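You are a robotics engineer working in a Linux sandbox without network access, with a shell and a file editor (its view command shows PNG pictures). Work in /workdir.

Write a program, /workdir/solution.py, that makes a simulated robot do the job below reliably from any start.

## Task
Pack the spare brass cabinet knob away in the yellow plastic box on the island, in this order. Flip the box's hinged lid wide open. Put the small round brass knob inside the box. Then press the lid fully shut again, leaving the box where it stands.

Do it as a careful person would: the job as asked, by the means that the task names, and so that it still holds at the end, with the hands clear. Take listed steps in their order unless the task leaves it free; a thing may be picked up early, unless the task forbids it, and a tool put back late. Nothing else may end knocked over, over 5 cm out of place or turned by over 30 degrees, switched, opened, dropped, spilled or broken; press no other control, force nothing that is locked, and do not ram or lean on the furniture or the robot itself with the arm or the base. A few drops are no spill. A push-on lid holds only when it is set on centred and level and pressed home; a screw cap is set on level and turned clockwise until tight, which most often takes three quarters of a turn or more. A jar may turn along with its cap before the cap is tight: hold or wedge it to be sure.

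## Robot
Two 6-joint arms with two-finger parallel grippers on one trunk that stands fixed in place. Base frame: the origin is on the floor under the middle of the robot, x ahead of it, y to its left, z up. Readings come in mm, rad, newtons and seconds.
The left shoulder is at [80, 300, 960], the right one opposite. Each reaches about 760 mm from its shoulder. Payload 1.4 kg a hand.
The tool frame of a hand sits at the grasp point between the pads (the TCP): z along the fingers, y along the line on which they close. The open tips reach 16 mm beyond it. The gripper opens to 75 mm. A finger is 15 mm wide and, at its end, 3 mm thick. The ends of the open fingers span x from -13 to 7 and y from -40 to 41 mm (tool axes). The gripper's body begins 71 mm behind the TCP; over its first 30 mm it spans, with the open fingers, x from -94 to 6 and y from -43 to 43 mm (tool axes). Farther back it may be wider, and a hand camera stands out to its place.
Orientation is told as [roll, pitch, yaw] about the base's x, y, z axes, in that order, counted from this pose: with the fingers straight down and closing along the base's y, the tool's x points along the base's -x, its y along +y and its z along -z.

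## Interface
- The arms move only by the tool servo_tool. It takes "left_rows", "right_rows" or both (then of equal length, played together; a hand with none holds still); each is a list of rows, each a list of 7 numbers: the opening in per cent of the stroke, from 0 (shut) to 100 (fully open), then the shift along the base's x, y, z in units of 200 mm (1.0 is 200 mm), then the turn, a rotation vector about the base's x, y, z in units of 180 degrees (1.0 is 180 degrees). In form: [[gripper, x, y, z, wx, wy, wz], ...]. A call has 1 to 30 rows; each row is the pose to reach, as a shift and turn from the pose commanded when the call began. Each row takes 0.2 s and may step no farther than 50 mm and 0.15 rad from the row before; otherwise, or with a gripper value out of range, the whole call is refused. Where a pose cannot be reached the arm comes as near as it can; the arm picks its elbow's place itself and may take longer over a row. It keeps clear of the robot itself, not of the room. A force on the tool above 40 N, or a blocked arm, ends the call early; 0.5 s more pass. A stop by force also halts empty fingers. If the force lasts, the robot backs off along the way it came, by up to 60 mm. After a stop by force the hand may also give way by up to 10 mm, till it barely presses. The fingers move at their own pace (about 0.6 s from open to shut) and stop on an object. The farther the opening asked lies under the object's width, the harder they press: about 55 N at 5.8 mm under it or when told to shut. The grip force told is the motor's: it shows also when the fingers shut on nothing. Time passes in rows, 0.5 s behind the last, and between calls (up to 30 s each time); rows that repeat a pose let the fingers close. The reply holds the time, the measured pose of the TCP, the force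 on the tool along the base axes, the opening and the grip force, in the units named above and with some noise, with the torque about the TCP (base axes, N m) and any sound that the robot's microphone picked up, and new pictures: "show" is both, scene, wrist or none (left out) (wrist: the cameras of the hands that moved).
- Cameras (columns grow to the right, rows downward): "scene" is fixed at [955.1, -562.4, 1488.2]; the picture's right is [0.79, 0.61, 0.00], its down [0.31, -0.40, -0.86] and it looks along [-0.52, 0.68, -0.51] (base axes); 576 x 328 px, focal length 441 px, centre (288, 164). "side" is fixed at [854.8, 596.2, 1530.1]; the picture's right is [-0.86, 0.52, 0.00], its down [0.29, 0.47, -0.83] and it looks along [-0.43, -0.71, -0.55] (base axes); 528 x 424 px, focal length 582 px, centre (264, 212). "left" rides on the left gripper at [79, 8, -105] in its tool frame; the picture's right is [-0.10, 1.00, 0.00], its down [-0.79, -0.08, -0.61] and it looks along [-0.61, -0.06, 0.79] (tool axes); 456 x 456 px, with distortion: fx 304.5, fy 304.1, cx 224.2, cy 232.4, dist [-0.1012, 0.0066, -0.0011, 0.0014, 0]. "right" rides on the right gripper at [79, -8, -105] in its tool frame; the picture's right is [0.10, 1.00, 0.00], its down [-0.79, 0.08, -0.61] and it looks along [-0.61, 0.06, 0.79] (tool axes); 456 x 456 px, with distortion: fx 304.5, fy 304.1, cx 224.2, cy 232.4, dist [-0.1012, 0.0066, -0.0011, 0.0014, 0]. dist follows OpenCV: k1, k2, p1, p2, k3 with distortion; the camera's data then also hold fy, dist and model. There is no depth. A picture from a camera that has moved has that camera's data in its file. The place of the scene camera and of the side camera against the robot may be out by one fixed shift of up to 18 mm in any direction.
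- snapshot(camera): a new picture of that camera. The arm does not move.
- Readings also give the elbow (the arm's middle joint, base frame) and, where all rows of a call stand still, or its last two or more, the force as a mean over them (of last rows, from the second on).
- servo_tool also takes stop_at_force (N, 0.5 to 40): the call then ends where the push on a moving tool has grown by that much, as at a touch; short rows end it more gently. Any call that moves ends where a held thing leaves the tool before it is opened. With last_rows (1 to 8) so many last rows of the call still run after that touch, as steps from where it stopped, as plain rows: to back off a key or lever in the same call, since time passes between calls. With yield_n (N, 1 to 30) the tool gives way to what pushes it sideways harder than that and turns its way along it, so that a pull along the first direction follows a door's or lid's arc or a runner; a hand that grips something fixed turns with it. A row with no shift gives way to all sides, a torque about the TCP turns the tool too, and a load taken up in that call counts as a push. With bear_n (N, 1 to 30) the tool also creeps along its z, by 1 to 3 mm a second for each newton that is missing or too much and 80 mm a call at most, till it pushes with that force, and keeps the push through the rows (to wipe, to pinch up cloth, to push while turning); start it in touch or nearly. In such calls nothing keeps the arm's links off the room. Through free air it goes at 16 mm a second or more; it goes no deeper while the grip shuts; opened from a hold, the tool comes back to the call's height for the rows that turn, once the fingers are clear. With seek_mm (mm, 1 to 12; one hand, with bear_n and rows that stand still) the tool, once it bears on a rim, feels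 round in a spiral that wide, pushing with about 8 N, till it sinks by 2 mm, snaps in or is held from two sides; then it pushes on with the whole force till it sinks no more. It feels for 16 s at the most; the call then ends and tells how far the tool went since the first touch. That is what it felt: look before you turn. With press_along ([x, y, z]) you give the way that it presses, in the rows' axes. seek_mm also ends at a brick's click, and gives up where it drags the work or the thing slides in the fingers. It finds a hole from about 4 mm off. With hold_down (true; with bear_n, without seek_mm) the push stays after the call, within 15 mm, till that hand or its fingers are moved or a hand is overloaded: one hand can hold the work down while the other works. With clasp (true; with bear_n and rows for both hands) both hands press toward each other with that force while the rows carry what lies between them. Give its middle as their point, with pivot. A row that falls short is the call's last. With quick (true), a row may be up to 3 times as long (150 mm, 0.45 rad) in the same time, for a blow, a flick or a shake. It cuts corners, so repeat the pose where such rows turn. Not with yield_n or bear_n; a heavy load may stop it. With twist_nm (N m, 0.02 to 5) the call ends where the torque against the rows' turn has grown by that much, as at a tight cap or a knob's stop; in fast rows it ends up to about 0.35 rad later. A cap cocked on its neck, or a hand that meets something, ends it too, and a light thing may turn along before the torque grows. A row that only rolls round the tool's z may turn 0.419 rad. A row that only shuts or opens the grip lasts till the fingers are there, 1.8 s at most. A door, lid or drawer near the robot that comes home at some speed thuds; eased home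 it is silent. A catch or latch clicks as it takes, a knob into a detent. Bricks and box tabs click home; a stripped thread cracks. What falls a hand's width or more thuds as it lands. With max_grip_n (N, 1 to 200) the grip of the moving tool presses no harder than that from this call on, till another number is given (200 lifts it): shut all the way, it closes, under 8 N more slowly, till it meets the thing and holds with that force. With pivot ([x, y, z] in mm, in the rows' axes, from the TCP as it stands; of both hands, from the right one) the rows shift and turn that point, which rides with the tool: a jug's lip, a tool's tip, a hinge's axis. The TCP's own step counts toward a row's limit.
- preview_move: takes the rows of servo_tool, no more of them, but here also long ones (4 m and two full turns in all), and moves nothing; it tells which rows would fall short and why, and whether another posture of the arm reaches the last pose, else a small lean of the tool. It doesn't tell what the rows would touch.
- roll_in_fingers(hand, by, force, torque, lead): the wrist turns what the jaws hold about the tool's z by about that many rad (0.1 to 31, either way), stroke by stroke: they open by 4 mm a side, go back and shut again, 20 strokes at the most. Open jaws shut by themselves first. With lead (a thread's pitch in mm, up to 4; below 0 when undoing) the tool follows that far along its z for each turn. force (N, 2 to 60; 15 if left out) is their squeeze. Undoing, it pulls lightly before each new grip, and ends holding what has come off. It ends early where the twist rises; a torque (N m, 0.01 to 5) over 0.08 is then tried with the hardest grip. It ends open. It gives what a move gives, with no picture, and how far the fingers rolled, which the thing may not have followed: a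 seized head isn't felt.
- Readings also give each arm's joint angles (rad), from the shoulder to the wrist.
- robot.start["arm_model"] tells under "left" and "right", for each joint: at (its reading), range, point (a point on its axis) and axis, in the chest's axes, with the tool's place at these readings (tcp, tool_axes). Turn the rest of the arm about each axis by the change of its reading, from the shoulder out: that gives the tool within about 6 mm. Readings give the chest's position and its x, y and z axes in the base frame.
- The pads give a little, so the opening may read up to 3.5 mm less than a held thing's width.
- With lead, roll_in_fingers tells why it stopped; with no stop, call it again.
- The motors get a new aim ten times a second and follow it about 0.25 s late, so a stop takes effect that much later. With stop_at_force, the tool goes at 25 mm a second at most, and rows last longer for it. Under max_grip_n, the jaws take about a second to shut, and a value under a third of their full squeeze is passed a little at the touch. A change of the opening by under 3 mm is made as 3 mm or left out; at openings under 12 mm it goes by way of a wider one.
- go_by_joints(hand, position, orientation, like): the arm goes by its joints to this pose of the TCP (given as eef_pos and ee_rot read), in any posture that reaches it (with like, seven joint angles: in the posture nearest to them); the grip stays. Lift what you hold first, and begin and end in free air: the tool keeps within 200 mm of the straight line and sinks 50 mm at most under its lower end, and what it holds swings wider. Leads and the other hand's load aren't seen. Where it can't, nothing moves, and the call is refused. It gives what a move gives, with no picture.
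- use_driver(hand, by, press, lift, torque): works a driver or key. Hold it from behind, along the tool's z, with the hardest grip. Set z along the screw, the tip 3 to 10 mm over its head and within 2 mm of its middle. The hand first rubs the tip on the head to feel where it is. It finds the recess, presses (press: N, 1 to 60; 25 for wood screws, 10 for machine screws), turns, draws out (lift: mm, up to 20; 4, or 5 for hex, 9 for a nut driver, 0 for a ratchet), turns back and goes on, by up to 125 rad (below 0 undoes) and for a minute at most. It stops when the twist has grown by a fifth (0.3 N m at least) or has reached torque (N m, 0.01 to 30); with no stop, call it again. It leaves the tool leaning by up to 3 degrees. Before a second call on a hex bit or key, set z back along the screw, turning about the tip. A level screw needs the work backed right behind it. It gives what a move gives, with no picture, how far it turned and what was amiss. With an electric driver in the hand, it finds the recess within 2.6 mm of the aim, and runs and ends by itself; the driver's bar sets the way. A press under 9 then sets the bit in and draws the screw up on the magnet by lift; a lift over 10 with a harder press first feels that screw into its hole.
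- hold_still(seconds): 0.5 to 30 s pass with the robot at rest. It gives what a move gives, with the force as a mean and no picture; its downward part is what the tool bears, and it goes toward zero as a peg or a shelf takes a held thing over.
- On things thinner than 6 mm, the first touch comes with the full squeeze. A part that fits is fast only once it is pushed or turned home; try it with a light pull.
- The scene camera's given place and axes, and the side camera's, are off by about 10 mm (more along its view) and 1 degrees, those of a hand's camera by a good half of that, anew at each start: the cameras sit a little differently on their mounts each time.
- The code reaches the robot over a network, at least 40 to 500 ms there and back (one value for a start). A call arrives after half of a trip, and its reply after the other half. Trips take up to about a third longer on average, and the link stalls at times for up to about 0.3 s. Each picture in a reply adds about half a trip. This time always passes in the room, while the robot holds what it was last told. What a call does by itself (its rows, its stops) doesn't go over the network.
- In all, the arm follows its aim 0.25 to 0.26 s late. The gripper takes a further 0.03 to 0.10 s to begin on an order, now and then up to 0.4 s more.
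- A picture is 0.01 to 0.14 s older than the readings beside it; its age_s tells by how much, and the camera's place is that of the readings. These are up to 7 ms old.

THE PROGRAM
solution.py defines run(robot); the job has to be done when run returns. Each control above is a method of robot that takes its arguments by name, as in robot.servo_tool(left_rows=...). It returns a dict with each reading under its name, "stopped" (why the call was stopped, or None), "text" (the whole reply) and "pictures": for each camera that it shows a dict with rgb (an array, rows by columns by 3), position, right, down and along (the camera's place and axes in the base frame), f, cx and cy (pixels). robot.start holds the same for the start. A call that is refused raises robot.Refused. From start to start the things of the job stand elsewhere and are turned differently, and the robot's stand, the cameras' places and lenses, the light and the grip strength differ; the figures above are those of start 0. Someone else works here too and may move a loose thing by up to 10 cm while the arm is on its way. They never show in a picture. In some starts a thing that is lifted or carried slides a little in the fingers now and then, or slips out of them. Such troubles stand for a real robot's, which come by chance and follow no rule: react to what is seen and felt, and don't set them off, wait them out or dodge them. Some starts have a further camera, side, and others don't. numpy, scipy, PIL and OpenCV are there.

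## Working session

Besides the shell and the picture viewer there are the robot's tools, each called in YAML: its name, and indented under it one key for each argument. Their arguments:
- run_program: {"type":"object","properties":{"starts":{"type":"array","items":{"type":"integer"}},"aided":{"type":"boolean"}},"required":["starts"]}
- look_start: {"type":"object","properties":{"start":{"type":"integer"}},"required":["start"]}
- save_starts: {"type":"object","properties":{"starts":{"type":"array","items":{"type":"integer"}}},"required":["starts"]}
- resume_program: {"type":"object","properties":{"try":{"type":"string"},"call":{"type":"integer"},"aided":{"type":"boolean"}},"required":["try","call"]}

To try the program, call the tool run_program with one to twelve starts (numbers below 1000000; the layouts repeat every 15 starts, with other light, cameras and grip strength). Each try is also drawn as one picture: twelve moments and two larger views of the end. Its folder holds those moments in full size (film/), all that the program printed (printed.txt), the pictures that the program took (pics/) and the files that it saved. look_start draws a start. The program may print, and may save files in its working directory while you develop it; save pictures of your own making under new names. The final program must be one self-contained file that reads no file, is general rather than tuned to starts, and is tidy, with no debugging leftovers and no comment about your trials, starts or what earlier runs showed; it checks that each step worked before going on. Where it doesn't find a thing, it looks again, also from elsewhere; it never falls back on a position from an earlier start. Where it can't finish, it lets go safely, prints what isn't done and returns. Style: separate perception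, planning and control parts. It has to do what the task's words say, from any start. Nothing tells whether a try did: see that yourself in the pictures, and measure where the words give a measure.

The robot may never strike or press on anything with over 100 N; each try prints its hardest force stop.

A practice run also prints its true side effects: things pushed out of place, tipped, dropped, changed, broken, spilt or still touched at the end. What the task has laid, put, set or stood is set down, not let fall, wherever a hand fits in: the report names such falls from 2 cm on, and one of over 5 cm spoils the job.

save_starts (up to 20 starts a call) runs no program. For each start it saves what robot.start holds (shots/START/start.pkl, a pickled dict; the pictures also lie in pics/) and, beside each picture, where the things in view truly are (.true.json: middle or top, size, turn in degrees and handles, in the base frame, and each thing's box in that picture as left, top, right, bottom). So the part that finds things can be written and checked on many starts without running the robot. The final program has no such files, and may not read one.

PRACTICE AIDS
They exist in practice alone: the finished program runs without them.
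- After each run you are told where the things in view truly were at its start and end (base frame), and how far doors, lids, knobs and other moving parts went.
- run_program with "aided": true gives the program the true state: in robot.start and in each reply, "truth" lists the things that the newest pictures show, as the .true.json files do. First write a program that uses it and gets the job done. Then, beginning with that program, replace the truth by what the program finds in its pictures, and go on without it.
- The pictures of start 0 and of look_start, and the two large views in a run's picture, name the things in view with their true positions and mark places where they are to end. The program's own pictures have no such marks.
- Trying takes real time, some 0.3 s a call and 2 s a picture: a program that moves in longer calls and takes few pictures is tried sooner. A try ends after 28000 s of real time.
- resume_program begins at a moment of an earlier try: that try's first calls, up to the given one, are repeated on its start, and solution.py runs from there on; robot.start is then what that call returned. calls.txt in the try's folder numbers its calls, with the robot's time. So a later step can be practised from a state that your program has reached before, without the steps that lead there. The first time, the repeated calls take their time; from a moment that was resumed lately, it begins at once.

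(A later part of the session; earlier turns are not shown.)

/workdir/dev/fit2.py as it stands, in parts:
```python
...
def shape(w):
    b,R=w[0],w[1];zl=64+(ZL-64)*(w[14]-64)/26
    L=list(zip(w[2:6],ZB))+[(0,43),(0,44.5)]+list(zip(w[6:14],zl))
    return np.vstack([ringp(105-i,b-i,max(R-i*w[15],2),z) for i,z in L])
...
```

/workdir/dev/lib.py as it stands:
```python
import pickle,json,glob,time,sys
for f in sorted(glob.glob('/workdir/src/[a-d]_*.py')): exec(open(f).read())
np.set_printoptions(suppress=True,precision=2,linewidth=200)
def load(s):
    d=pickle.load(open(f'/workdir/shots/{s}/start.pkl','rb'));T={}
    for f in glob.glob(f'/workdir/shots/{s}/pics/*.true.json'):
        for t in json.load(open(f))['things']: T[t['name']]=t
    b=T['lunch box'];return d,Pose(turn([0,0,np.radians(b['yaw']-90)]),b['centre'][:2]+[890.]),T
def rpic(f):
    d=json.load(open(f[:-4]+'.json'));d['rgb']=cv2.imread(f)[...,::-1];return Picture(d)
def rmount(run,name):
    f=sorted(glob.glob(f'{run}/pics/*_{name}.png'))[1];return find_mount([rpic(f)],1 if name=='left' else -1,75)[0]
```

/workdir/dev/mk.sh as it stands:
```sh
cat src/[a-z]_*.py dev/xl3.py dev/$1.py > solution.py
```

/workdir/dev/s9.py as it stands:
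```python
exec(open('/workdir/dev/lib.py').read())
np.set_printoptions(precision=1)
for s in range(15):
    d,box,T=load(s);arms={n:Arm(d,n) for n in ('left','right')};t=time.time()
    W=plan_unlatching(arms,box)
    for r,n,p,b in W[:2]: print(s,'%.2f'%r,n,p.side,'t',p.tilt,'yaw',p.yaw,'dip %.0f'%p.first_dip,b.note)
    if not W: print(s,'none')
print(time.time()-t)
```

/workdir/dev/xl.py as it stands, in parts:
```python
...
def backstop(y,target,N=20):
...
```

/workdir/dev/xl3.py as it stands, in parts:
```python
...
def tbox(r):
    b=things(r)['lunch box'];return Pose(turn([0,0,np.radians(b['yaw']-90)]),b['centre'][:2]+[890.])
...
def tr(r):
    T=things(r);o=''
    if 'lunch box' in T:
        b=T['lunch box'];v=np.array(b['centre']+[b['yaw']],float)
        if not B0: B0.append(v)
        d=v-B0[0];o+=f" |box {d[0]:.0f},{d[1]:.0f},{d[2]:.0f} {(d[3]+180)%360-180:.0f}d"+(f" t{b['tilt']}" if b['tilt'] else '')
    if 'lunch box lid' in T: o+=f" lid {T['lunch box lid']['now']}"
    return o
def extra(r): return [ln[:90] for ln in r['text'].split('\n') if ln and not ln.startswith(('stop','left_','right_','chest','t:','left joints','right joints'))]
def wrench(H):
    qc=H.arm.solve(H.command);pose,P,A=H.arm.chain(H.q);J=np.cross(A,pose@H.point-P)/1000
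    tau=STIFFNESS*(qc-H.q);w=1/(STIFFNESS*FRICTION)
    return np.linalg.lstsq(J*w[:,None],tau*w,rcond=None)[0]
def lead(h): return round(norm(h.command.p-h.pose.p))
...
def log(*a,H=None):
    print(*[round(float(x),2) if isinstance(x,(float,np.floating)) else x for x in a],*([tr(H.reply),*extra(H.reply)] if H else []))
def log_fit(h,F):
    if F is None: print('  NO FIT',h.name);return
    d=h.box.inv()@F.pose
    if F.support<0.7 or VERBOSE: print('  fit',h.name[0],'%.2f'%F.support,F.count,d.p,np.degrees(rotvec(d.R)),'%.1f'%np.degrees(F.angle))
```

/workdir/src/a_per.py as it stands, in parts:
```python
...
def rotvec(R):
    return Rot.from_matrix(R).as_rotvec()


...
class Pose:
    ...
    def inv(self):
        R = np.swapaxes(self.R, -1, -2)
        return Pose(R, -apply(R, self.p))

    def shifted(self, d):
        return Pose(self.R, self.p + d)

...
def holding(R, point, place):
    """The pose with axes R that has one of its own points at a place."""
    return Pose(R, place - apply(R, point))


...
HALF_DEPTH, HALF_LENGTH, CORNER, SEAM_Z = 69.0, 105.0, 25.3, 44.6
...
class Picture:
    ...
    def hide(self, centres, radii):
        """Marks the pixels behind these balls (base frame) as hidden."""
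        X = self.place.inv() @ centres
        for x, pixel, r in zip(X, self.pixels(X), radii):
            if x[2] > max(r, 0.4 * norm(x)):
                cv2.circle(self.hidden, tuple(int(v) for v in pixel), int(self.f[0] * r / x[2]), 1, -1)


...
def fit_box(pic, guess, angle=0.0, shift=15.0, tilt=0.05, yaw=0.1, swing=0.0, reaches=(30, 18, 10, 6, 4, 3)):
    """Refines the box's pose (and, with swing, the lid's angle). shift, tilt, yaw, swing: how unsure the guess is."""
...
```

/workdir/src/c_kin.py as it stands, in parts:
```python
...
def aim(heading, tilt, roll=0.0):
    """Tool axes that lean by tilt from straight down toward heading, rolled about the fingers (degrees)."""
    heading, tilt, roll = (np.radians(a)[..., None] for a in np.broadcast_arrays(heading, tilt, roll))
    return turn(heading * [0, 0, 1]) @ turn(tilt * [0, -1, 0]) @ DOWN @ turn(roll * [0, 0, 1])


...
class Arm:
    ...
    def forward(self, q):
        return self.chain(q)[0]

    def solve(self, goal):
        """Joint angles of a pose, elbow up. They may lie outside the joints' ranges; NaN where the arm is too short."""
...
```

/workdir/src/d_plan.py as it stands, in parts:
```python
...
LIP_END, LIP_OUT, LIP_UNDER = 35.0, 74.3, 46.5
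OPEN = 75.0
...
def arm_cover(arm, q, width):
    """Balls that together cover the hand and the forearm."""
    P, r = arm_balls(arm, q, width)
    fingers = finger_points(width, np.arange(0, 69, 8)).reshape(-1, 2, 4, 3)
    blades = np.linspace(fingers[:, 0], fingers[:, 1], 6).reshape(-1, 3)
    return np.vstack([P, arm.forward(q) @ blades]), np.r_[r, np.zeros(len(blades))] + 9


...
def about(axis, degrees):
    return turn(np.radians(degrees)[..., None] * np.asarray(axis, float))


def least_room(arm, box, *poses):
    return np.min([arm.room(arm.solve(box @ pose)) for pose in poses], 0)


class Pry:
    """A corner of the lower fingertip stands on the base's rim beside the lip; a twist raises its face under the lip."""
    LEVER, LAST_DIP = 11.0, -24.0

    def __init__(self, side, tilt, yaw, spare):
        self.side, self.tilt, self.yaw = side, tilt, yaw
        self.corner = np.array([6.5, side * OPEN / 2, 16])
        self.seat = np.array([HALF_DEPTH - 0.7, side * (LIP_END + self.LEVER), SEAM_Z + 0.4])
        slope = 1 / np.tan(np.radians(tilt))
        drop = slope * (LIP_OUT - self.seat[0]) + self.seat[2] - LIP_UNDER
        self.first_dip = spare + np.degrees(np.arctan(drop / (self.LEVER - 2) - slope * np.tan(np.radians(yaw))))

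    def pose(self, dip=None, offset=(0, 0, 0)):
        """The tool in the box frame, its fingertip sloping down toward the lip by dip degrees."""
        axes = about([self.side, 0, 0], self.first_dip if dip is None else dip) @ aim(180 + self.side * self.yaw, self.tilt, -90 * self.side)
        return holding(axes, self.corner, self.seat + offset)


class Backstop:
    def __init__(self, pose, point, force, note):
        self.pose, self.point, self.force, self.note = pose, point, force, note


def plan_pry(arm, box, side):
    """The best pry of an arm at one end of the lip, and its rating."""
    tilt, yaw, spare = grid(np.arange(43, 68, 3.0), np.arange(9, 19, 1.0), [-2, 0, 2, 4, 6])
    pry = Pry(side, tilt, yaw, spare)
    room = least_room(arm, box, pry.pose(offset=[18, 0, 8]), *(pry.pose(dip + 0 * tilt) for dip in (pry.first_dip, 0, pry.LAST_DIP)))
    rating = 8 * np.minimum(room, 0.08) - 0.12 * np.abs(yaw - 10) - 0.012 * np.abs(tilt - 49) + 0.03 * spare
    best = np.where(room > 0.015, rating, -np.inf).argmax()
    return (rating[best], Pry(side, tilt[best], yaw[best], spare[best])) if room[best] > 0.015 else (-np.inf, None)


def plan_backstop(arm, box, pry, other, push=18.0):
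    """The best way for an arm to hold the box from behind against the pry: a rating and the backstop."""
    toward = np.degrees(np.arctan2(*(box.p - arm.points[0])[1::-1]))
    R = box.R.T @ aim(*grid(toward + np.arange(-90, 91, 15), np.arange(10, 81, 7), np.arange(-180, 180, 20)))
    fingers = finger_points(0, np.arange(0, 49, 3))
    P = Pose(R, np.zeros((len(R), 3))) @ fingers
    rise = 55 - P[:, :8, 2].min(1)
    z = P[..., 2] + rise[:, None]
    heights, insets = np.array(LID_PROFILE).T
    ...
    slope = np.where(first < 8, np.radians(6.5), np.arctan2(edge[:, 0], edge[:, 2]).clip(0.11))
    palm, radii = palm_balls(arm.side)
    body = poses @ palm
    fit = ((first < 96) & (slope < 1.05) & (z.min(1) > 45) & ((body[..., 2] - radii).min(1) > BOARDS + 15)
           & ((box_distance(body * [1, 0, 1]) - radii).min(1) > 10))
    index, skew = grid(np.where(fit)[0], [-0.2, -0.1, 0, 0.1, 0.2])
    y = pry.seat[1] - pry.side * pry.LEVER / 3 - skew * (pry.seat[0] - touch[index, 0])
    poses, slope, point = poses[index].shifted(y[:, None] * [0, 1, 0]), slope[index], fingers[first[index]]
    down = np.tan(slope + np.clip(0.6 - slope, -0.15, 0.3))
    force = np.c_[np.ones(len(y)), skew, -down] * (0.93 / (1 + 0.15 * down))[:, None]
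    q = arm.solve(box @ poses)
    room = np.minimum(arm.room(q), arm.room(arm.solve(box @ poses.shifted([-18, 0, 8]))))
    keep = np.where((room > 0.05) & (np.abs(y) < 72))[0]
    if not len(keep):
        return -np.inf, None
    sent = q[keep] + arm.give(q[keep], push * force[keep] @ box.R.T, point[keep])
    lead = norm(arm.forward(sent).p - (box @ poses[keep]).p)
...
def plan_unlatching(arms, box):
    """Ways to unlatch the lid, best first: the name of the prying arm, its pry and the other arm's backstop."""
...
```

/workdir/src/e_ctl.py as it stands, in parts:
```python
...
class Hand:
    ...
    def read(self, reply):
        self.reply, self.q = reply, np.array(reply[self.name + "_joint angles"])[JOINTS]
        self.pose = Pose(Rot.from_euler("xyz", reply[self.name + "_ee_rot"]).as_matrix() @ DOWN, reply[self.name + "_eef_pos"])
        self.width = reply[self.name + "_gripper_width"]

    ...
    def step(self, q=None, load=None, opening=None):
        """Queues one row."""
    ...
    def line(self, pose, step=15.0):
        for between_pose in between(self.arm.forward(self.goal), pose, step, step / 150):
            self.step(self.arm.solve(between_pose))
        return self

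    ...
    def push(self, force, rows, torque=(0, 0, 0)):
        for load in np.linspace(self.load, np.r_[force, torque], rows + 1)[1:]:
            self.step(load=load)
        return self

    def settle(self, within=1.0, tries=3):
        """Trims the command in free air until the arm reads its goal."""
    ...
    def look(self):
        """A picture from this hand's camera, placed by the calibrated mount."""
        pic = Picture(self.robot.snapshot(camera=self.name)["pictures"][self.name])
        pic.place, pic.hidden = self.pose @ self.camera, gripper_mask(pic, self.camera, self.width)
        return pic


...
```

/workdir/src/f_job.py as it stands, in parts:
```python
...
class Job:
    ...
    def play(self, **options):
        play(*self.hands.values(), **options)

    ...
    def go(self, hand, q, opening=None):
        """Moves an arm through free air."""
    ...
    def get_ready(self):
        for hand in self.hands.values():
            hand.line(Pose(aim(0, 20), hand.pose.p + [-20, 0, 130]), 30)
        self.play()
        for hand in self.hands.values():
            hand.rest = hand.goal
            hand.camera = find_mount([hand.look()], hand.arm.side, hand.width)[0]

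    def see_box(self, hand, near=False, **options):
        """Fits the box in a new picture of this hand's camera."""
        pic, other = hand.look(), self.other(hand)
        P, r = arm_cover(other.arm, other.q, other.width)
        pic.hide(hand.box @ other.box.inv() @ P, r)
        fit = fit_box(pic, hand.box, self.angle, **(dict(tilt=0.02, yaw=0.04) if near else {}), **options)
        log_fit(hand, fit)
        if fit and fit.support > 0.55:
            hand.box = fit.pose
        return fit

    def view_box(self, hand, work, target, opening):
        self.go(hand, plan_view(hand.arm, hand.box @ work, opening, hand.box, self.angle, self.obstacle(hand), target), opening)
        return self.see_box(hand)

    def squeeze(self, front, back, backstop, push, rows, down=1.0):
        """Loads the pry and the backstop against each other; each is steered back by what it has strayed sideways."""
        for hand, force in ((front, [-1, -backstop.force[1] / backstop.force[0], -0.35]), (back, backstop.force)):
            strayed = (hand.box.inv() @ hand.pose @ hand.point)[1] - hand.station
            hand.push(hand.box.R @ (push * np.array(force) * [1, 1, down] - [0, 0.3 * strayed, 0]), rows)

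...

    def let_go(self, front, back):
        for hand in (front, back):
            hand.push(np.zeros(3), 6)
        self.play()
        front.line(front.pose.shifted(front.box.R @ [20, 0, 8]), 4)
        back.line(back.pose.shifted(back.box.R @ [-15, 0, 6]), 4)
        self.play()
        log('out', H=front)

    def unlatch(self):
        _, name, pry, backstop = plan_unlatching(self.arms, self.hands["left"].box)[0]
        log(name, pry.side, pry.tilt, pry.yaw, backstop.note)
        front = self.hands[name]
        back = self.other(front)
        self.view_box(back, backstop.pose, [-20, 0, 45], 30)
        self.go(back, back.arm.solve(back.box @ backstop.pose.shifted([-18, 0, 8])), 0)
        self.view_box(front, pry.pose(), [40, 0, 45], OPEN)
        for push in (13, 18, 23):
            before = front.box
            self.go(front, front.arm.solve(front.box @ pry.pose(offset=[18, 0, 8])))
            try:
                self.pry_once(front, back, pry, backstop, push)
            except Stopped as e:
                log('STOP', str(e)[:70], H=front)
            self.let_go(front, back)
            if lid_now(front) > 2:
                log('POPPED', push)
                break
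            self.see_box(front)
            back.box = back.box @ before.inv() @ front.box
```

```bash
cd /workdir; python3 - <<'EOF'
s=open('src/d_plan.py').read()
a=s.index('class Pry');b=s.index('class Backstop')
s=s[:a]+'''class Pry:
    """A corner of the lower fingertip stands on the base's rim beside the lip; a twist raises its face under the lip."""
    LEVER, DIPS = 9.5, np.array([-24.0, -6, 0, 6, 13, 20])

    def __init__(self, side, tilt, yaws):
        self.side, self.tilt, self.yaws = side, tilt, yaws
        self.corner = np.array([6.5, side * OPEN / 2, 16])
        self.seat = np.array([HALF_DEPTH - 1, side * (LIP_END + self.LEVER), SEAM_Z + 0.4])

    def axes(self, dip, yaw):
        return about([self.side, 0, 0], dip) @ aim(180 + self.side * yaw, self.tilt, -90 * self.side)

    def pose(self, dip=DIPS[-1], offset=(0, 0, 0)):
        """The tool in the box frame, its fingertip sloping down toward the lip by dip degrees."""
        return holding(self.axes(dip, np.interp(dip, self.DIPS, self.yaws)), self.corner, self.seat + offset)


'''+s[b:]
a=s.index('def plan_pry');b=s.index('def plan_backstop')
s=s[:a]+'''def plan_pry(arm, box, side):
    """The best pry of an arm at one end of the lip, and its rating. The fingers stay as square to the wall as they reach."""
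    best, yaws = (-np.inf, None), np.arange(9.0, 34)
    for tilt in range(43, 62, 3):
        pry = Pry(side, tilt, None)
        poses = holding(pry.axes(pry.DIPS[:, None], yaws), pry.corner, pry.seat)
        room = least_room(arm, box, poses, poses.shifted([12, 0, 4]))
        if (room > 0.025).any(1).all():
            pry.yaws = yaws[(room > 0.025).argmax(1)]
            rating = 0.7 - (pry.yaws - yaws[0]) @ [0.03, 0.08, 0.08, 0.02, 0.01, 0.005] - 0.02 * abs(tilt - 48)
            best = max(best, (rating, pry), key=lambda pair: pair[0])
    return best


'''+s[b:]
s=s.replace("down = np.tan(slope + np.clip(0.6 - slope, -0.15, 0.3))","down = np.tan(slope + np.clip(0.6 - slope, -0.15, 0.15))")
open('src/d_plan.py','w').write(s)
s=open('src/f_job.py').read()
a=s.index('    def squeeze');b=s.index('    def let_go')
s=s[:a]+'''    def squeeze(self, front, back, backstop, push, rows):
        """Loads the pry and the backstop against each other; each is steered back by what it has strayed sideways."""
        for hand, force in ((front, [-1, -backstop.force[1] / backstop.force[0], -0.2]), (back, backstop.force)):
            strayed = (hand.box.inv() @ hand.pose @ hand.point)[1] - hand.station
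            hand.push(hand.box.R @ (push * np.array(force) - [0, 0.3 * strayed, 0]), rows)

    def show(self, tag, front, back, pry):
        log(tag, front.box.inv() @ front.pose @ front.point * [1, pry.side, 1], back.box.inv() @ back.pose @ back.point, lead(front), lead(back), H=front)

    def land_pry(self, front, back, pry, backstop):
        """Sets the fingertip's corner against the lid just over the seam, checked by the hand's camera."""
        front.point, back.point = pry.corner, backstop.point
        back.line(back.box @ backstop.pose.shifted([-4, 0, 0]), 5)
        self.play()
        back.settle()
        self.see_box(front, near=True)
        wanted, trim = np.array([0, 0, 2.0]), np.array([0, 0, 1.0])
        for _ in range(4):
            front.line(front.box @ pry.pose(offset=wanted + trim + [6, 0, 0]), 4)
            self.play()
            front.settle(0.7, 3)
            back.line(back.box @ backstop.pose.shifted([2, 0, 0]), 2)
            front.line(front.box @ pry.pose(offset=wanted + trim + [-3, 0, 0]), 2)
            for hand in (front, back):
                hand.station = (hand.box.inv() @ hand.arm.forward(hand.goal) @ hand.point)[1]
            self.squeeze(front, back, backstop, 4, 3)
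            self.play()
            self.show('touch', front, back, pry)
            fit = self.fit_from(front, near=True)
            miss = fit.pose.inv() @ front.pose @ pry.corner - pry.seat - wanted if fit else np.zeros(3)
            log('  miss', miss * [1, pry.side, 1], np.degrees(rotvec((fit.pose.inv() @ front.pose).R @ pry.pose().R.T)) if fit else None)
            if abs(miss[1]) < 1.8 and abs(miss[2]) < 1.5:
                return
            trim -= 0.8 * np.clip(miss, -4, 4) * [0, 1, 1]
            for hand in (front, back):
                hand.push(np.zeros(3), 2)

    def pry_once(self, front, back, pry, backstop, push):
        self.land_pry(front, back, pry, backstop)
        first = front.box.inv() @ front.arm.forward(front.goal) @ pry.corner - pry.seat
        for load in np.linspace(4, push, int(push / 6) + 1)[1:]:
            self.squeeze(front, back, backstop, load, 4)
            self.play()
        self.show(f'N{push}', front, back, pry)
        seated = front.pose @ front.point
        dips = np.linspace(pry.DIPS[-1], pry.DIPS[0], 8)
        for a, b in zip(dips, dips[1:]):
            self.squeeze(front, back, backstop, push, 1)
            for dip in np.linspace(a, b, 4)[1:]:
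                front.step(front.arm.solve(front.box @ pry.pose(dip, first - [0, 0, np.interp(dip, [-10, 10], [4, 0])])))
            self.play()
            self.show(f'dip {b:.0f}', front, back, pry)
            moved = front.box.R.T @ (front.pose @ front.point - seated)
            if moved[2] < -8 or moved[0] < -4:
                break

'''+s[b:]
a=s.index('    def see_box');b=s.index('    def view_box')
s=s[:a]+'''    def fit_from(self, hand, near=False, **options):
        """Fits the box in a new picture of this hand's camera."""
        pic, other = hand.look(), self.other(hand)
        P, r = arm_cover(other.arm, other.q, other.width)
        pic.hide(hand.box @ other.box.inv() @ P, r)
        fit = fit_box(pic, hand.box, self.angle, **(dict(tilt=0.02, yaw=0.04) if near else {}), **options)
        log_fit(hand, fit)
        return fit if fit and fit.support > 0.45 else None

    def see_box(self, hand, **options):
        fit = self.fit_from(hand, **options)
        if fit:
            hand.box = fit.pose
        return fit

'''+s[b:]
s=s.replace("log(name, pry.side, pry.tilt, pry.yaw, backstop.note)","log(name, pry.side, pry.tilt, pry.yaws, backstop.note)").replace("(13, 18, 23)","(17, 21, 25)")
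open('src/f_job.py','w').write(s)
EOF
sed -i "s/'yaw',p.yaw,'dip %.0f'%p.first_dip/'yaw',p.yaws/" dev/s9.py; python3 dev/s9.py | cut -c1-90; sh dev/mk.sh e31
```

```text
0 -0.12 left 1 t 49 yaw [9. 9. 9. 9. 9. 9.] room 0.38 lead 86 gap 30 slope 6 y 68 skew -0.
1 -0.51 right 1 t 49 yaw [9. 9. 9. 9. 9. 9.] room 0.33 lead 94 gap 26 slope 6 y 14 skew 0.
2 0.95 left 1 t 49 yaw [ 9.  9.  9.  9.  9. 11.] room 0.42 lead 44 gap 46 slope 6 y 41 ske
3 0.74 left 1 t 49 yaw [ 9.  9.  9. 13. 19. 26.] room 0.71 lead 33 gap 46 slope 6 y 41 ske
4 1.06 left 1 t 49 yaw [9. 9. 9. 9. 9. 9.] room 0.33 lead 20 gap 66 slope 6 y 41 skew 0.00
5 0.61 right -1 t 49 yaw [9. 9. 9. 9. 9. 9.] room 0.32 lead 68 gap 42 slope 6 y -55 skew 0
6 0.83 left 1 t 49 yaw [9. 9. 9. 9. 9. 9.] room 0.27 lead 56 gap 42 slope 6 y 41 skew 0.00
7 -1.24 left 1 t 49 yaw [9. 9. 9. 9. 9. 9.] room 0.44 lead 136 gap 45 slope 20 y 68 skew -
8 0.84 right -1 t 49 yaw [ 9.  9.  9. 12. 19. 26.] room 0.62 lead 14 gap 55 slope 6 y -41 
9 0.56 right -1 t 49 yaw [9. 9. 9. 9. 9. 9.] room 0.49 lead 81 gap 42 slope 6 y -55 skew 0
9 -0.54 right 1 t 49 yaw [9. 9. 9. 9. 9. 9.] room 0.64 lead 108 gap 41 slope 6 y 14 skew 0
10 -0.25 right 1 t 49 yaw [9. 9. 9. 9. 9. 9.] room 0.34 lead 91 gap 22 slope 6 y 41 skew 0
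11 0.60 left 1 t 61 yaw [ 9.  9.  9. 11. 17. 22.] room 0.36 lead 28 gap 52 slope 6 y 41 sk
12 0.60 right -1 t 49 yaw [ 9.  9.  9. 13. 20. 27.] room 0.68 lead 35 gap 41 slope 6 y -41
13 -2.86 left 1 t 49 yaw [9. 9. 9. 9. 9. 9.] room 0.38 lead 162 gap 18 slope 40 y 68 skew 
14 0.60 right 1 t 46 yaw [9. 9. 9. 9. 9. 9.] room 0.22 lead 60 gap 36 slope 6 y 41 skew 0.
14 0.54 right -1 t 49 yaw [9. 9. 9. 9. 9. 9.] room 0.12 lead 53 gap 37 slope 6 y -41 skew 
0.19683098793029785
```

run_program:
  starts: [3,8,12,1]
  aided: true

```text
start 3: the program ran to its end; ended at 74 s after 47 calls; force stops 0; side effects: none; picture: runs/042_start3/film.png
truly, at the start (base frame, mm): lunch box lid middle [493.0, 148.0, 957.0], turned to -0.0 degrees (shut 0.0, open 105.0); brass cabinet knob middle [545.0, -100.0, 903.0], turned 18.0 degrees; lunch box middle [493.0, 145.0, 911.0], turned 173.0 degrees; shelf edge with loose banding middle [710.0, 350.0, 899.0], turned 90.0 degrees; undrilled drawer front middle [740.0, -320.0, 899.0], turned 88.0 degrees
truly, at the end (base frame, mm): lunch box lid middle [493.0, 148.0, 960.0], turned to 2.6 degrees (shut 0.0, open 105.0); brass cabinet knob middle [545.0, -100.0, 903.0], turned 18.0 degrees; lunch box middle [493.0, 147.0, 912.0], turned 172.0 degrees; shelf edge with loose banding middle [710.0, 350.0, 899.0], turned 90.0 degrees; patched filler panel middle [740.0, 30.0, 899.0], turned 92.0 degrees
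truly, parts that move: lunch box lid turns from 0 (shut) to 105 (open) degrees: -0 at the start, -0 to 3.5 on the way, 2.6 at the end
left 1 49 [ 9.  9.  9. 13. 19. 26.] room 0.71 lead 33 gap 46 slope 6 y 41 skew 0.00 z [ 0.9 -0.1 -0.3] x [ 0.1  1.  -0.2]
touch [65.5 44.2 43.9] [-63.7  40.4  63.7] 22 11  |box 0,0,1 0d lid -0.0
  miss [-0.2 -0.5 -3.3] [-0.2 -0.5 -0.4]
touch [67.7 45.8 51.1] [-60.9  41.6  64.4] 20 10  |box 0,2,1 -1d lid -0.0
  miss [-1.   2.1  4.4] [-0.5 -1.1  0.8]
touch [68.2 40.4 43.6] [-60.7  41.2  64.3] 24 10  |box 0,2,1 -1d lid 0.0
  miss [-0.2 -2.8 -3.2] [-1.1 -0.9  1.2]
touch [68.3 44.6 48.2] [-60.8  41.3  64.1] 22 11  |box 0,2,1 -1d lid -0.0
  miss [-0.3  0.6  1. ] [-0.3 -0.8  1. ]
N17 [64.6 43.1 48.2] [-59.8  42.1  63.6] 65 31  |box 0,1,1 -1d lid -0.0
dip 14 [65.1 44.3 47.3] [-59.8  42.1  63.7] 67 31  |box 0,1,1 -1d lid -0.0
dip 7 [65.1 44.9 45.9] [-59.8  42.1  63.7] 68 31  |box 0,1,1 -1d lid -0.0
dip 1 [64.8 45.  44. ] [-59.9  42.2  63.7] 68 31  |box 0,1,1 -1d lid 0.1
dip -5 [65.  44.8 43.2] [-59.9  42.1  63.7] 65 31  |box 0,1,1 -1d lid 0.5
dip -11 [65.5 44.6 42.4] [-60.1  42.2  63.7] 67 31  |box 0,1,1 -1d lid 1.1
dip -18 [64.3 44.6 43.5] [-60.4  42.1  63.8] 67 31  |box 0,1,1 -1d lid 2.8
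dip -24 [64.3 44.6 43.3] [-60.6  42.1  63.9] 69 32  |box 0,2,1 -1d lid 3.5
out  |box 0,2,1 -1d lid 2.6
POPPED 17

start 8: the program ran to its end; ended at 103 s after 73 calls; force stops 0; side effects: none; picture: runs/042_start8/film.png
truly, at the start (base frame, mm): lunch box lid middle [455.0, -11.0, 957.0], turned to -0.0 degrees (shut 0.0, open 105.0); brass cabinet knob middle [513.0, -233.0, 903.0], turned 25.0 degrees; lunch box middle [454.0, -8.0, 911.0], turned 21.0 degrees; shelf edge with loose banding middle [710.0, 350.0, 899.0], turned 90.0 degrees; undrilled drawer front middle [740.0, -320.0, 899.0], turned 88.0 degrees
truly, at the end (base frame, mm): lunch box lid middle [455.0, -16.0, 960.0], turned to 2.6 degrees (shut 0.0, open 105.0); brass cabinet knob middle [513.0, -233.0, 903.0], turned 25.0 degrees; lunch box middle [455.0, -15.0, 912.0], turned 23.0 degrees; patched filler panel middle [740.0, 30.0, 899.0], turned 92.0 degrees; undrilled drawer front middle [740.0, -320.0, 899.0], turned 88.0 degrees; shelf edge with loose banding middle [710.0, 350.0, 899.0], turned 90.0 degrees
truly, parts that move: lunch box lid turns from 0 (shut) to 105 (open) degrees: -0 at the start, -0 to 4.2 on the way, 2.6 at the end
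right -1 49 [ 9.  9.  9. 12. 19. 26.] room 0.62 lead 14 gap 55 slope 6 y -41 skew 0.00 z [ 1.   0.  -0.3] x [-0.  -1.  -0.2]
  fit r 0.69 142 [-0.4  0.3  5.2] [-0.7  0.5  0.8] 0.0
touch [67.6 44.1 45. ] [-64.2 -40.9  61.3] 24 6  |box 0,-1,1 0d lid -0.0
  fit r 0.54 92 [ 0.8 -0.5 -0.1] [ 0.3  0.2 -1.6] 0.0
  miss [-0.2 -2.9 -1.4] [-0.1 -0.4  1.7]
touch [69.4 45.7 47.6] [-62.7 -41.2  62. ] 25 4  |box 0,-3,1 0d lid -0.0
  fit r 0.52 90 [ 2.4 -0.   0.1] [ 0.4 -0.2 -1.3] 0.0
  miss [ 0.2 -0.6  0.5] [0.  0.2 1.1]
N17 [65.3 46.7 50.6] [-62.4 -40.8  60.1] 68 14  |box 1,-2,1 0d lid -0.0
dip 14 [66.3 47.  49.3] [-62.5 -40.7  60.1] 68 14  |box 1,-2,1 0d lid -0.0
dip 7 [66.6 48.5 47.1] [-62.5 -40.7  60. ] 69 14  |box 1,-2,1 0d lid -0.0
dip 1 [66.  47.8 44.7] [-62.6 -40.6  60. ] 69 14  |box 1,-2,1 0d lid 0.1
dip -5 [66.8 47.7 43.5] [-62.7 -40.6  60. ] 66 14  |box 1,-2,1 0d lid 0.5
dip -11 [66.5 47.3 42.2] [-62.7 -40.5  59.9] 67 14  |box 1,-2,1 0d lid 1.0
out  |box 0,-1,1 0d lid -0.0
  fit r 0.68 144 [ 4.   0.7 -2.8] [ 0.3  0.1 -0.5] 0.0
touch [70.4 42.2 44. ] [-64.2 -38.6  60.9] 27 6  |box 1,-4,1 1d lid -0.0
  fit r 0.53 92 [ 3.3 -0.2 -0.6] [ 0.3  0.1 -1.1] 0.0
  miss [-0.2 -4.1 -2.1] [ 0.9 -0.5  1. ]
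touch [72.4 48.6 47.1] [-62.3 -42.4  61.7] 27 4  |box 3,-5,1 1d lid -0.0
  fit r 0.49 85 [ 5.1  0.8 -0.8] [ 0.  -0.1 -0.5] 0.0
  miss [-0.1  4.3  0.8] [ 0.  -0.8  0.3]
touch [71.6 40.8 48.8] [-62.5 -41.2  61.7] 27 4  |box 4,-4,1 2d lid -0.0
  fit r 0.45 80 [ 4.1  3.3 -0.4] [ 0.2 -0.2  0.1] 0.0
  miss [-0.4 -0.4  2. ] [ 1.3 -0.2 -0.4]
touch [71.6 42.8 44.2] [-62.9 -41.   61.8] 27 4  |box 3,-5,1 1d lid 0.0
  fit r 0.49 85 [ 4.6  0.6 -0.7] [-0.1  0.3 -1. ] 0.0
  miss [-0.5 -2.2 -1.8] [ 1.2 -1.4  1. ]
N21 [66.6 44.3 44.7] [-62.2 -40.7  59.9] 85 17  |box 3,-5,1 0d lid 0.0
dip 14 [66.8 44.7 45.2] [-62.3 -40.8  59.6] 84 17  |box 3,-5,1 0d lid 0.0
dip 7 [67.  45.7 44.8] [-62.9 -41.9  57.5] 84 18  |box 3,-5,1 0d lid 0.1
dip 1 [66.9 45.3 43.8] [-63.7 -40.8  55. ] 85 19  |box 3,-4,1 0d lid 0.1
dip -5 [67.2 45.5 42.3] [-63.9 -41.3  54.6] 82 19  |box 3,-4,1 0d lid 0.5
dip -11 [67.4 44.2 41.3] [-64.2 -41.5  54.2] 83 20  |box 3,-4,1 0d lid 1.0
dip -18 [58.3 47.  38.9] [-64.2 -42.3  51.7] 79 20  |box 1,-5,1 2d lid 3.9
out  |box 1,-7,1 2d lid 2.6
POPPED 21

start 12: the program ran to its end; ended at 60 s after 33 calls; force stops 0; side effects: none; picture: runs/042_start12/film.png
truly, at the start (base frame, mm): lunch box lid middle [519.0, -78.0, 957.0], turned to -0.0 degrees (shut 0.0, open 105.0); brass cabinet knob middle [451.0, -317.0, 903.0], turned 156.0 degrees; lunch box middle [519.0, -75.0, 911.0], turned 9.0 degrees; shelf edge with loose banding middle [710.0, 300.0, 899.0], turned 90.0 degrees; undrilled drawer front middle [740.0, -370.0, 899.0], turned 88.0 degrees
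truly, at the end (base frame, mm): lunch box lid middle [520.0, -78.0, 960.0], turned to 2.6 degrees (shut 0.0, open 105.0); brass cabinet knob middle [451.0, -317.0, 903.0], turned 156.0 degrees; lunch box middle [520.0, -76.0, 912.0], turned 12.0 degrees; patched filler panel middle [740.0, -20.0, 899.0], turned 92.0 degrees; undrilled drawer front middle [740.0, -370.0, 899.0], turned 88.0 degrees; shelf edge with loose banding middle [710.0, 300.0, 899.0], turned 90.0 degrees; cabinet bar pull middle [880.0, 0.0, 896.0], turned 90.0 degrees
truly, parts that move: lunch box lid turns from 0 (shut) to 105 (open) degrees: -0 at the start, -0 to 4.1 on the way, 2.6 at the end
right -1 49 [ 9.  9.  9. 13. 20. 27.] room 0.68 lead 35 gap 41 slope 6 y -41 skew 0.00 z [ 0.9  0.2 -0.3] x [ 0.2 -1.  -0.2]
  fit r 0.69 140 [-7.4 -0.2  3.8] [-0.6  1.1  1.1] 0.0
touch [65.9 44.9 45. ] [-63.  -41.6  60.5] 20 8  |box 0,0,1 0d lid -0.0
  fit r 0.67 135 [-3.4 -1.3  2.5] [-0.3  0.7  0.3] 0.0
  miss [ 0.5 -0.3 -3.9] [ 0.3 -1.  -0.2]
touch [68.  43.2 49.2] [-60.4 -42.1  62. ] 21 9  |box 1,-2,1 0d lid 0.0
  fit r 0.66 132 [-1.7 -1.   2.1] [-0.3  0.5  0.9] 0.0
  miss [ 0.6 -1.1  0.5] [ 0.8 -1.1 -1.1]
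N17 [61.8 44.  49.4] [-60.7 -39.8  53.4] 67 29  |box 1,-1,1 0d lid -0.0
dip 14 [61.9 44.6 48.8] [-61.1 -41.6  51.5] 68 32  |box 1,-1,1 0d lid -0.0
dip 7 [62.3 45.5 47.1] [-61.2 -41.3  51.3] 69 30  |box 1,-1,1 0d lid -0.0
dip 1 [61.9 45.9 46. ] [-61.3 -41.2  51.3] 69 30  |box 1,-1,1 0d lid 0.1
dip -5 [62.2 46.4 47.1] [-61.3 -41.3  51.3] 66 30  |box 1,-1,1 0d lid 0.5
dip -11 [62.4 47.1 48.7] [-61.4 -41.1  51.2] 64 30  |box 1,-1,1 0d lid 1.0
dip -18 [53.7 47.4 49.3] [-60.6 -42.7  50.3] 58 29  |box 1,-1,1 3d lid 4.0
out  |box 1,-1,1 3d lid 2.6
POPPED 17

start 1: the program ran to its end; ended at 146 s after 103 calls; force stops 0; side effects: lunch box was pushed out of place; picture: runs/042_start1/film.png
truly, at the start (base frame, mm): lunch box lid middle [487.0, 127.0, 957.0], turned to -0.0 degrees (shut 0.0, open 105.0); brass cabinet knob middle [563.0, -275.0, 903.0], turned 121.0 degrees; lunch box middle [489.0, 128.0, 911.0], turned -68.0 degrees; shelf edge with loose banding middle [710.0, 350.0, 899.0], turned 90.0 degrees; undrilled drawer front middle [740.0, -320.0, 899.0], turned 88.0 degrees
truly, at the end (base frame, mm): lunch box lid middle [425.0, 130.0, 957.0], turned to -0.0 degrees (shut 0.0, open 105.0); brass cabinet knob middle [563.0, -275.0, 903.0], turned 121.0 degrees; lunch box middle [427.0, 132.0, 912.0], turned -38.0 degrees; shelf edge with loose banding middle [710.0, 350.0, 899.0], turned 90.0 degrees; patched filler panel middle [740.0, 30.0, 899.0], turned 92.0 degrees; cabinet bar pull middle [880.0, 50.0, 896.0], turned 90.0 degrees
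truly, parts that move: lunch box lid turns from 0 (shut) to 105 (open) degrees: -0 at the start, -0 to 0.2 on the way, -0 at the end
right 1 49 [9. 9. 9. 9. 9. 9.] room 0.33 lead 94 gap 26 slope 6 y 14 skew 0.20 z [-0.   0.7 -0.7] x [ 1.  -0.1 -0.1]
touch [67.4 45.1 45.9] [-66.6  15.5  58.8] 16 25  |box -2,2,1 1d lid -0.0
  miss [ 0.1  1.  -1.8] [ 0.3 -1.3 -1.4]
touch [68.3 42.5 44.8] [-64.8  16.7  56.9] 19 22  |box -8,6,1 5d lid -0.0
  miss [ 0.3  0.5 -3. ] [ 0.  -1.8 -4.5]
touch [70.5 43.1 52. ] [-64.6  16.3  58.1] 19 22  |box -8,8,1 4d lid -0.0
  miss [2.1 3.2 4.7] [ 0.6 -1.5 -4.3]
touch [68.7 42.3 45.6] [-63.8  16.   58.4] 17 21  |box -11,9,1 6d lid -0.0
  miss [ 0.2  2.3 -2.5] [ 0.7 -1.9 -6.2]
N17 [65.9 39.5 44.4] [-60.7  17.4  56.9] 59 85  |box -11,11,1 7d lid -0.0
dip 14 [65.7 39.5 44.2] [-61.   16.3  56.7] 65 85  |box -11,12,1 7d lid -0.0
dip 7 [65.5 37.4 42.4] [-61.   16.2  56.7] 70 85  |box -11,12,1 7d lid -0.0
dip 1 [65.1 37.8 41.3] [-61.2  16.   56.7] 73 85  |box -11,12,1 7d lid -0.0
dip -5 [64.9 37.7 40.2] [-61.2  16.   56.7] 77 86  |box -11,12,1 7d lid 0.0
dip -11 [64.5 37.4 38.4] [-61.1  15.9  56.7] 80 85  |box -11,12,1 7d lid -0.0
dip -18 [64.4 37.  36.5] [-61.   16.   56.8] 83 85  |box -11,12,1 7d lid 0.0
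STOP stopped in row 4 (right hand): the arm was blocked (hand on something   |box -11,12,1 7d lid -0.0
out  |box -12,11,1 7d lid -0.0
  fit r 0.63 159 [  7.8 -17.7  -2.3] [-0.1  0.2  7.5] 0.0
touch [68.5 45.8 43.9] [-57.9  13.3  57.1] 19 17  |box -24,11,1 10d lid -0.0
  miss [ 1.  -0.2 -1.1] [-0.2 -1.4 -3.1]
N21 [64.7 41.4 43.7] [-53.   15.7  54.8] 79 101  |box -28,16,1 13d lid -0.0
dip 14 [64.3 41.2 43.2] [-53.1  15.7  54.8] 87 101  |box -28,16,1 13d lid 0.1
dip 7 [64.1 41.3 42.7] [-53.   15.7  54.9] 92 101  |box -28,16,1 13d lid 0.2
STOP stopped in row 4 (right hand): the arm was blocked (hand on something   |box -32,11,1 18d lid -0.0
out  |box -32,11,1 18d lid -0.0
  fit r 0.64 124 [ 6.9 -0.6 -0.7] [ 0.1 -0.  -0.7] 0.0
touch [66.8 42.9 43.9] [-56.5  11.7  58.8] 23 17  |box -46,10,1 22d lid -0.0
  miss [ 0.7 -1.1 -2.6] [-0.8 -1.3 -4.5]
touch [72.  46.7 40. ] [-48.8  12.4  60. ] 28 10  |box -56,6,1 28d lid -0.0
  miss [ 0.6  1.3 -6.4] [ -0.3  -2.4 -10.3]
touch [73.4 43.8 40. ] [-47.5  12.9  59.4] 32 9  |box -59,6,1 29d lid -0.0
  fit r 0.44 77 [ 11.1 -12.   -2.8] [ 0.3 -0.5  8.7] 0.0
  miss [0. 0. 0.] None
N25 [69.6 42.1 41.1] [-40.8  11.9  55.2] 123 112  |box -60,6,1 31d lid -0.0
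STOP stopped in row 4 (right hand): the arm was blocked (hand on something   |box -60,5,1 31d lid -0.0
out  |box -62,4,1 30d lid -0.0
```

```bash
cd /workdir; ls runs/042_start1 runs/042_start1/film; grep -n -i -m5 "stop" runs/042_start1/calls.txt | cut -c1-300; sed -n 45,52p runs/042_start1/calls.txt | cut -c1-200
```

```text
runs/042_start1:
calls.txt
film
film.png
pics
printed.txt
solution.py

runs/042_start1/film:
00_0s.png
01_16s.png
02_27s.png
03_39s.png
04_50s.png
05_63s.png
06_83s.png
07_93s.png
08_105s.png
09_118s.png
10_131s.png
11_146s.png
45 65.8 s servo_tool
46 67.3 s servo_tool
47 69.2 s servo_tool
48 71.0 s servo_tool
49 72.8 s servo_tool
50 72.9 s snapshot
51 77.2 s servo_tool
52 78.0 s go_by_joints
```

View /workdir/runs/042_start1/film.png

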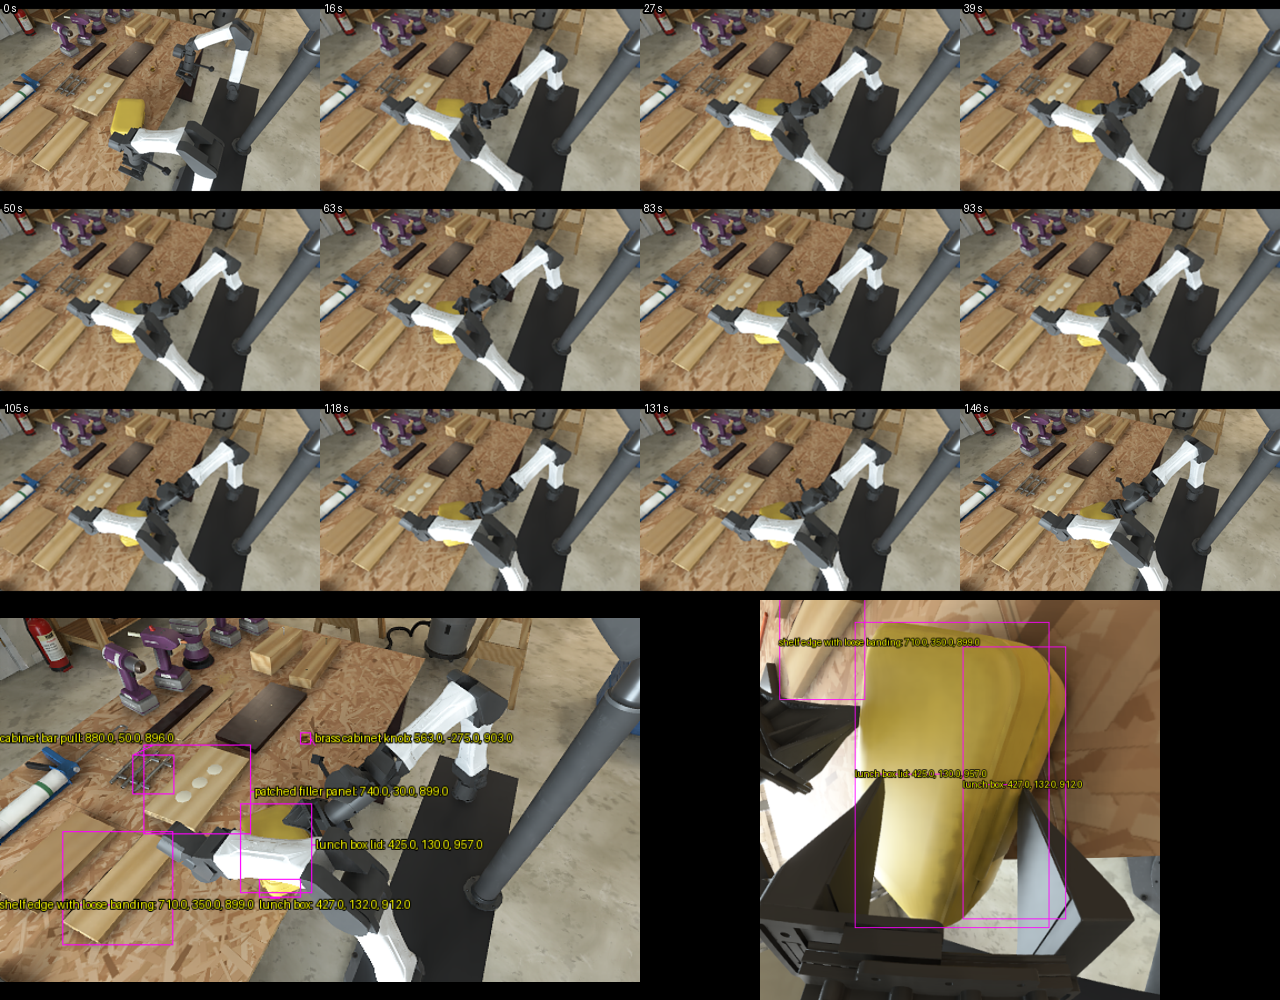

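```bash
cd /workdir; cat > dev/e40.py <<'EOF'
def run(robot):
    J=Job(robot);tr(robot.start)
    for h in J.hands.values(): h.box=tbox(robot.start)
    J.get_ready()
    _, name, pry, backstop = plan_unlatching(J.arms, J.hands["left"].box)[0]
    front=J.hands[name];back=J.other(front)
    J.view_box(back, backstop.pose, [-20, 0, 45], 30)
    J.go(back, back.arm.solve(back.box @ backstop.pose.shifted([-18, 0, 8])), 0)
    J.view_box(front, pry.pose(), [40, 0, 45], OPEN)
    J.go(front, front.arm.solve(front.box @ pry.pose(offset=[18, 0, 8])))
    old=J.play
    def p(**k):
        old(**k);J.show('   p',front,back,pry);print('      F',front.box.R.T@wrench(front),back.box.R.T@wrench(back),extra(front.reply))
    J.play=p
    J.land_pry(front,back,pry,backstop)
    robot.snapshot(camera='left');robot.snapshot(camera='scene')
EOF
sh dev/mk.sh e40
```

```text
(no output)
```

run_program:
  starts: [1]
  aided: true

```text
start 1: the program ran to its end; ended at 56 s after 40 calls; force stops 0; side effects: lunch box lid is still touched; picture: runs/043_start1/film.png
truly, at the start (base frame, mm): lunch box lid middle [487.0, 127.0, 957.0], turned to -0.0 degrees (shut 0.0, open 105.0); brass cabinet knob middle [563.0, -275.0, 903.0], turned 121.0 degrees; lunch box middle [489.0, 128.0, 911.0], turned -68.0 degrees; shelf edge with loose banding middle [710.0, 350.0, 899.0], turned 90.0 degrees; undrilled drawer front middle [740.0, -320.0, 899.0], turned 88.0 degrees
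truly, at the end (base frame, mm): lunch box lid middle [474.0, 137.0, 957.0], turned to -0.0 degrees (shut 0.0, open 105.0); brass cabinet knob middle [563.0, -275.0, 903.0], turned 121.0 degrees; lunch box middle [476.0, 138.0, 912.0], turned -62.0 degrees; patched filler panel middle [740.0, 30.0, 899.0], turned 92.0 degrees; shelf edge with loose banding middle [710.0, 350.0, 899.0], turned 90.0 degrees; cabinet bar pull middle [880.0, 50.0, 896.0], turned 90.0 degrees; cabinet bar pull middle [925.0, 50.0, 896.0], turned 93.0 degrees; drawer bottom on its frame middle [900.0, 370.0, 901.0], turned 90.0 degrees; cabinet bar pull middle [970.0, 50.0, 896.0], turned 96.0 degrees
truly, parts that move: lunch box lid turns from 0 (shut) to 105 (open) degrees: -0 at the start, -0 to -0 on the way, -0 at the end
   p [83.1 42.6 56.4] [-70.9  14.8  55.7] 6 5  |box 0,0,0 0d lid -0.0
      F [-1.6  0.4 -0.8] [-0.3  0.3 -0.1] []
   p [73.4 44.3 49.2] [-68.5  13.8  55. ] 4 6  |box 0,0,1 0d lid -0.0
      F [-2.1  0.2 -1.1] [ 0.5  0.5 -0.3] []
   p [67.3 46.2 45.9] [-66.5  15.7  56.3] 15 25  |box -2,1,1 1d lid -0.0
      F [-5.5 -0.1 -1.1] [ 4.   0.6 -1. ] []
touch [67.3 46.2 45.9] [-66.5  15.7  56.3] 15 25  |box -2,1,1 1d lid -0.0
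  miss [ 0.2  1.4 -1.7] [ 0.4 -1.5 -1.6]
   p [75.7 43.3 45.7] [-67.9  15.5  55. ] 7 7  |box -2,1,1 1d lid -0.0
      F [ 0.5 -0.6  1.4] [ 1.3 -0.6 -0.1] []
   p [68.6 45.1 45.2] [-63.2  16.2  57.4] 18 21  |box -8,4,1 5d lid -0.0
      F [-6.1 -0.6 -1.6] [ 3.6 -0.  -0.5] []
touch [68.6 45.1 45.2] [-63.2  16.2  57.4] 18 21  |box -8,4,1 5d lid -0.0
  miss [ 0.3  0.8 -2.6] [ 0.8 -1.9 -4.9]
   p [74.9 42.8 47.6] [-66.   16.   58.2] 7 4  |box -7,4,1 5d lid -0.0
      F [ 0.3 -0.6  1.2] [ 0.5 -0.4  0.2] []
   p [70.1 43.7 45.5] [-61.7  15.7  57.5] 20 19  |box -11,6,1 6d lid -0.0
      F [-6.2 -0.7 -1.3] [ 3.4  0.1 -0.5] []
touch [70.1 43.7 45.5] [-61.7  15.7  57.5] 20 19  |box -11,6,1 6d lid -0.0
  miss [ 0.2  1.9 -2.3] [ 0.9 -2.3 -5.9]
   p [76.7 43.5 48.6] [-63.8  15.7  60. ] 7 1  |box -11,6,1 6d lid -0.0
      F [ 1.3 -0.6  1.5] [-0.1  0.3  0.1] []
   p [69.  41.3 45.9] [-62.3  16.3  60. ] 20 20  |box -13,10,1 6d lid -0.0
      F [-6.  -0.8 -0.8] [ 3.2  0.4 -0.8] []
touch [69.  41.3 45.9] [-62.3  16.3  60. ] 20 20  |box -13,10,1 6d lid -0.0
  miss [ 0.1  3.4 -2.1] [ 0.7 -2.4 -6.1]
```

```bash
cd /workdir; ls runs/043_start1/pics | grep png | tail -9; f=$(ls runs/043_start1/pics/*_left.png | tail -1); g=$(ls runs/043_start1/pics/*_scene.png | tail -1); python3 - <<EOF
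import cv2,numpy as np
a=cv2.imread('$f');b=cv2.imread('$g');b=cv2.resize(b,None,fx=456/b.shape[0],fy=456/b.shape[0])
cv2.imwrite('dev/m.png',np.hstack([a,b]))
EOF
```

```text
006_left.png
010_right.png
017_right.png
024_right.png
032_right.png
039_right.png
046_right.png
047_left.png
049_scene.png
```

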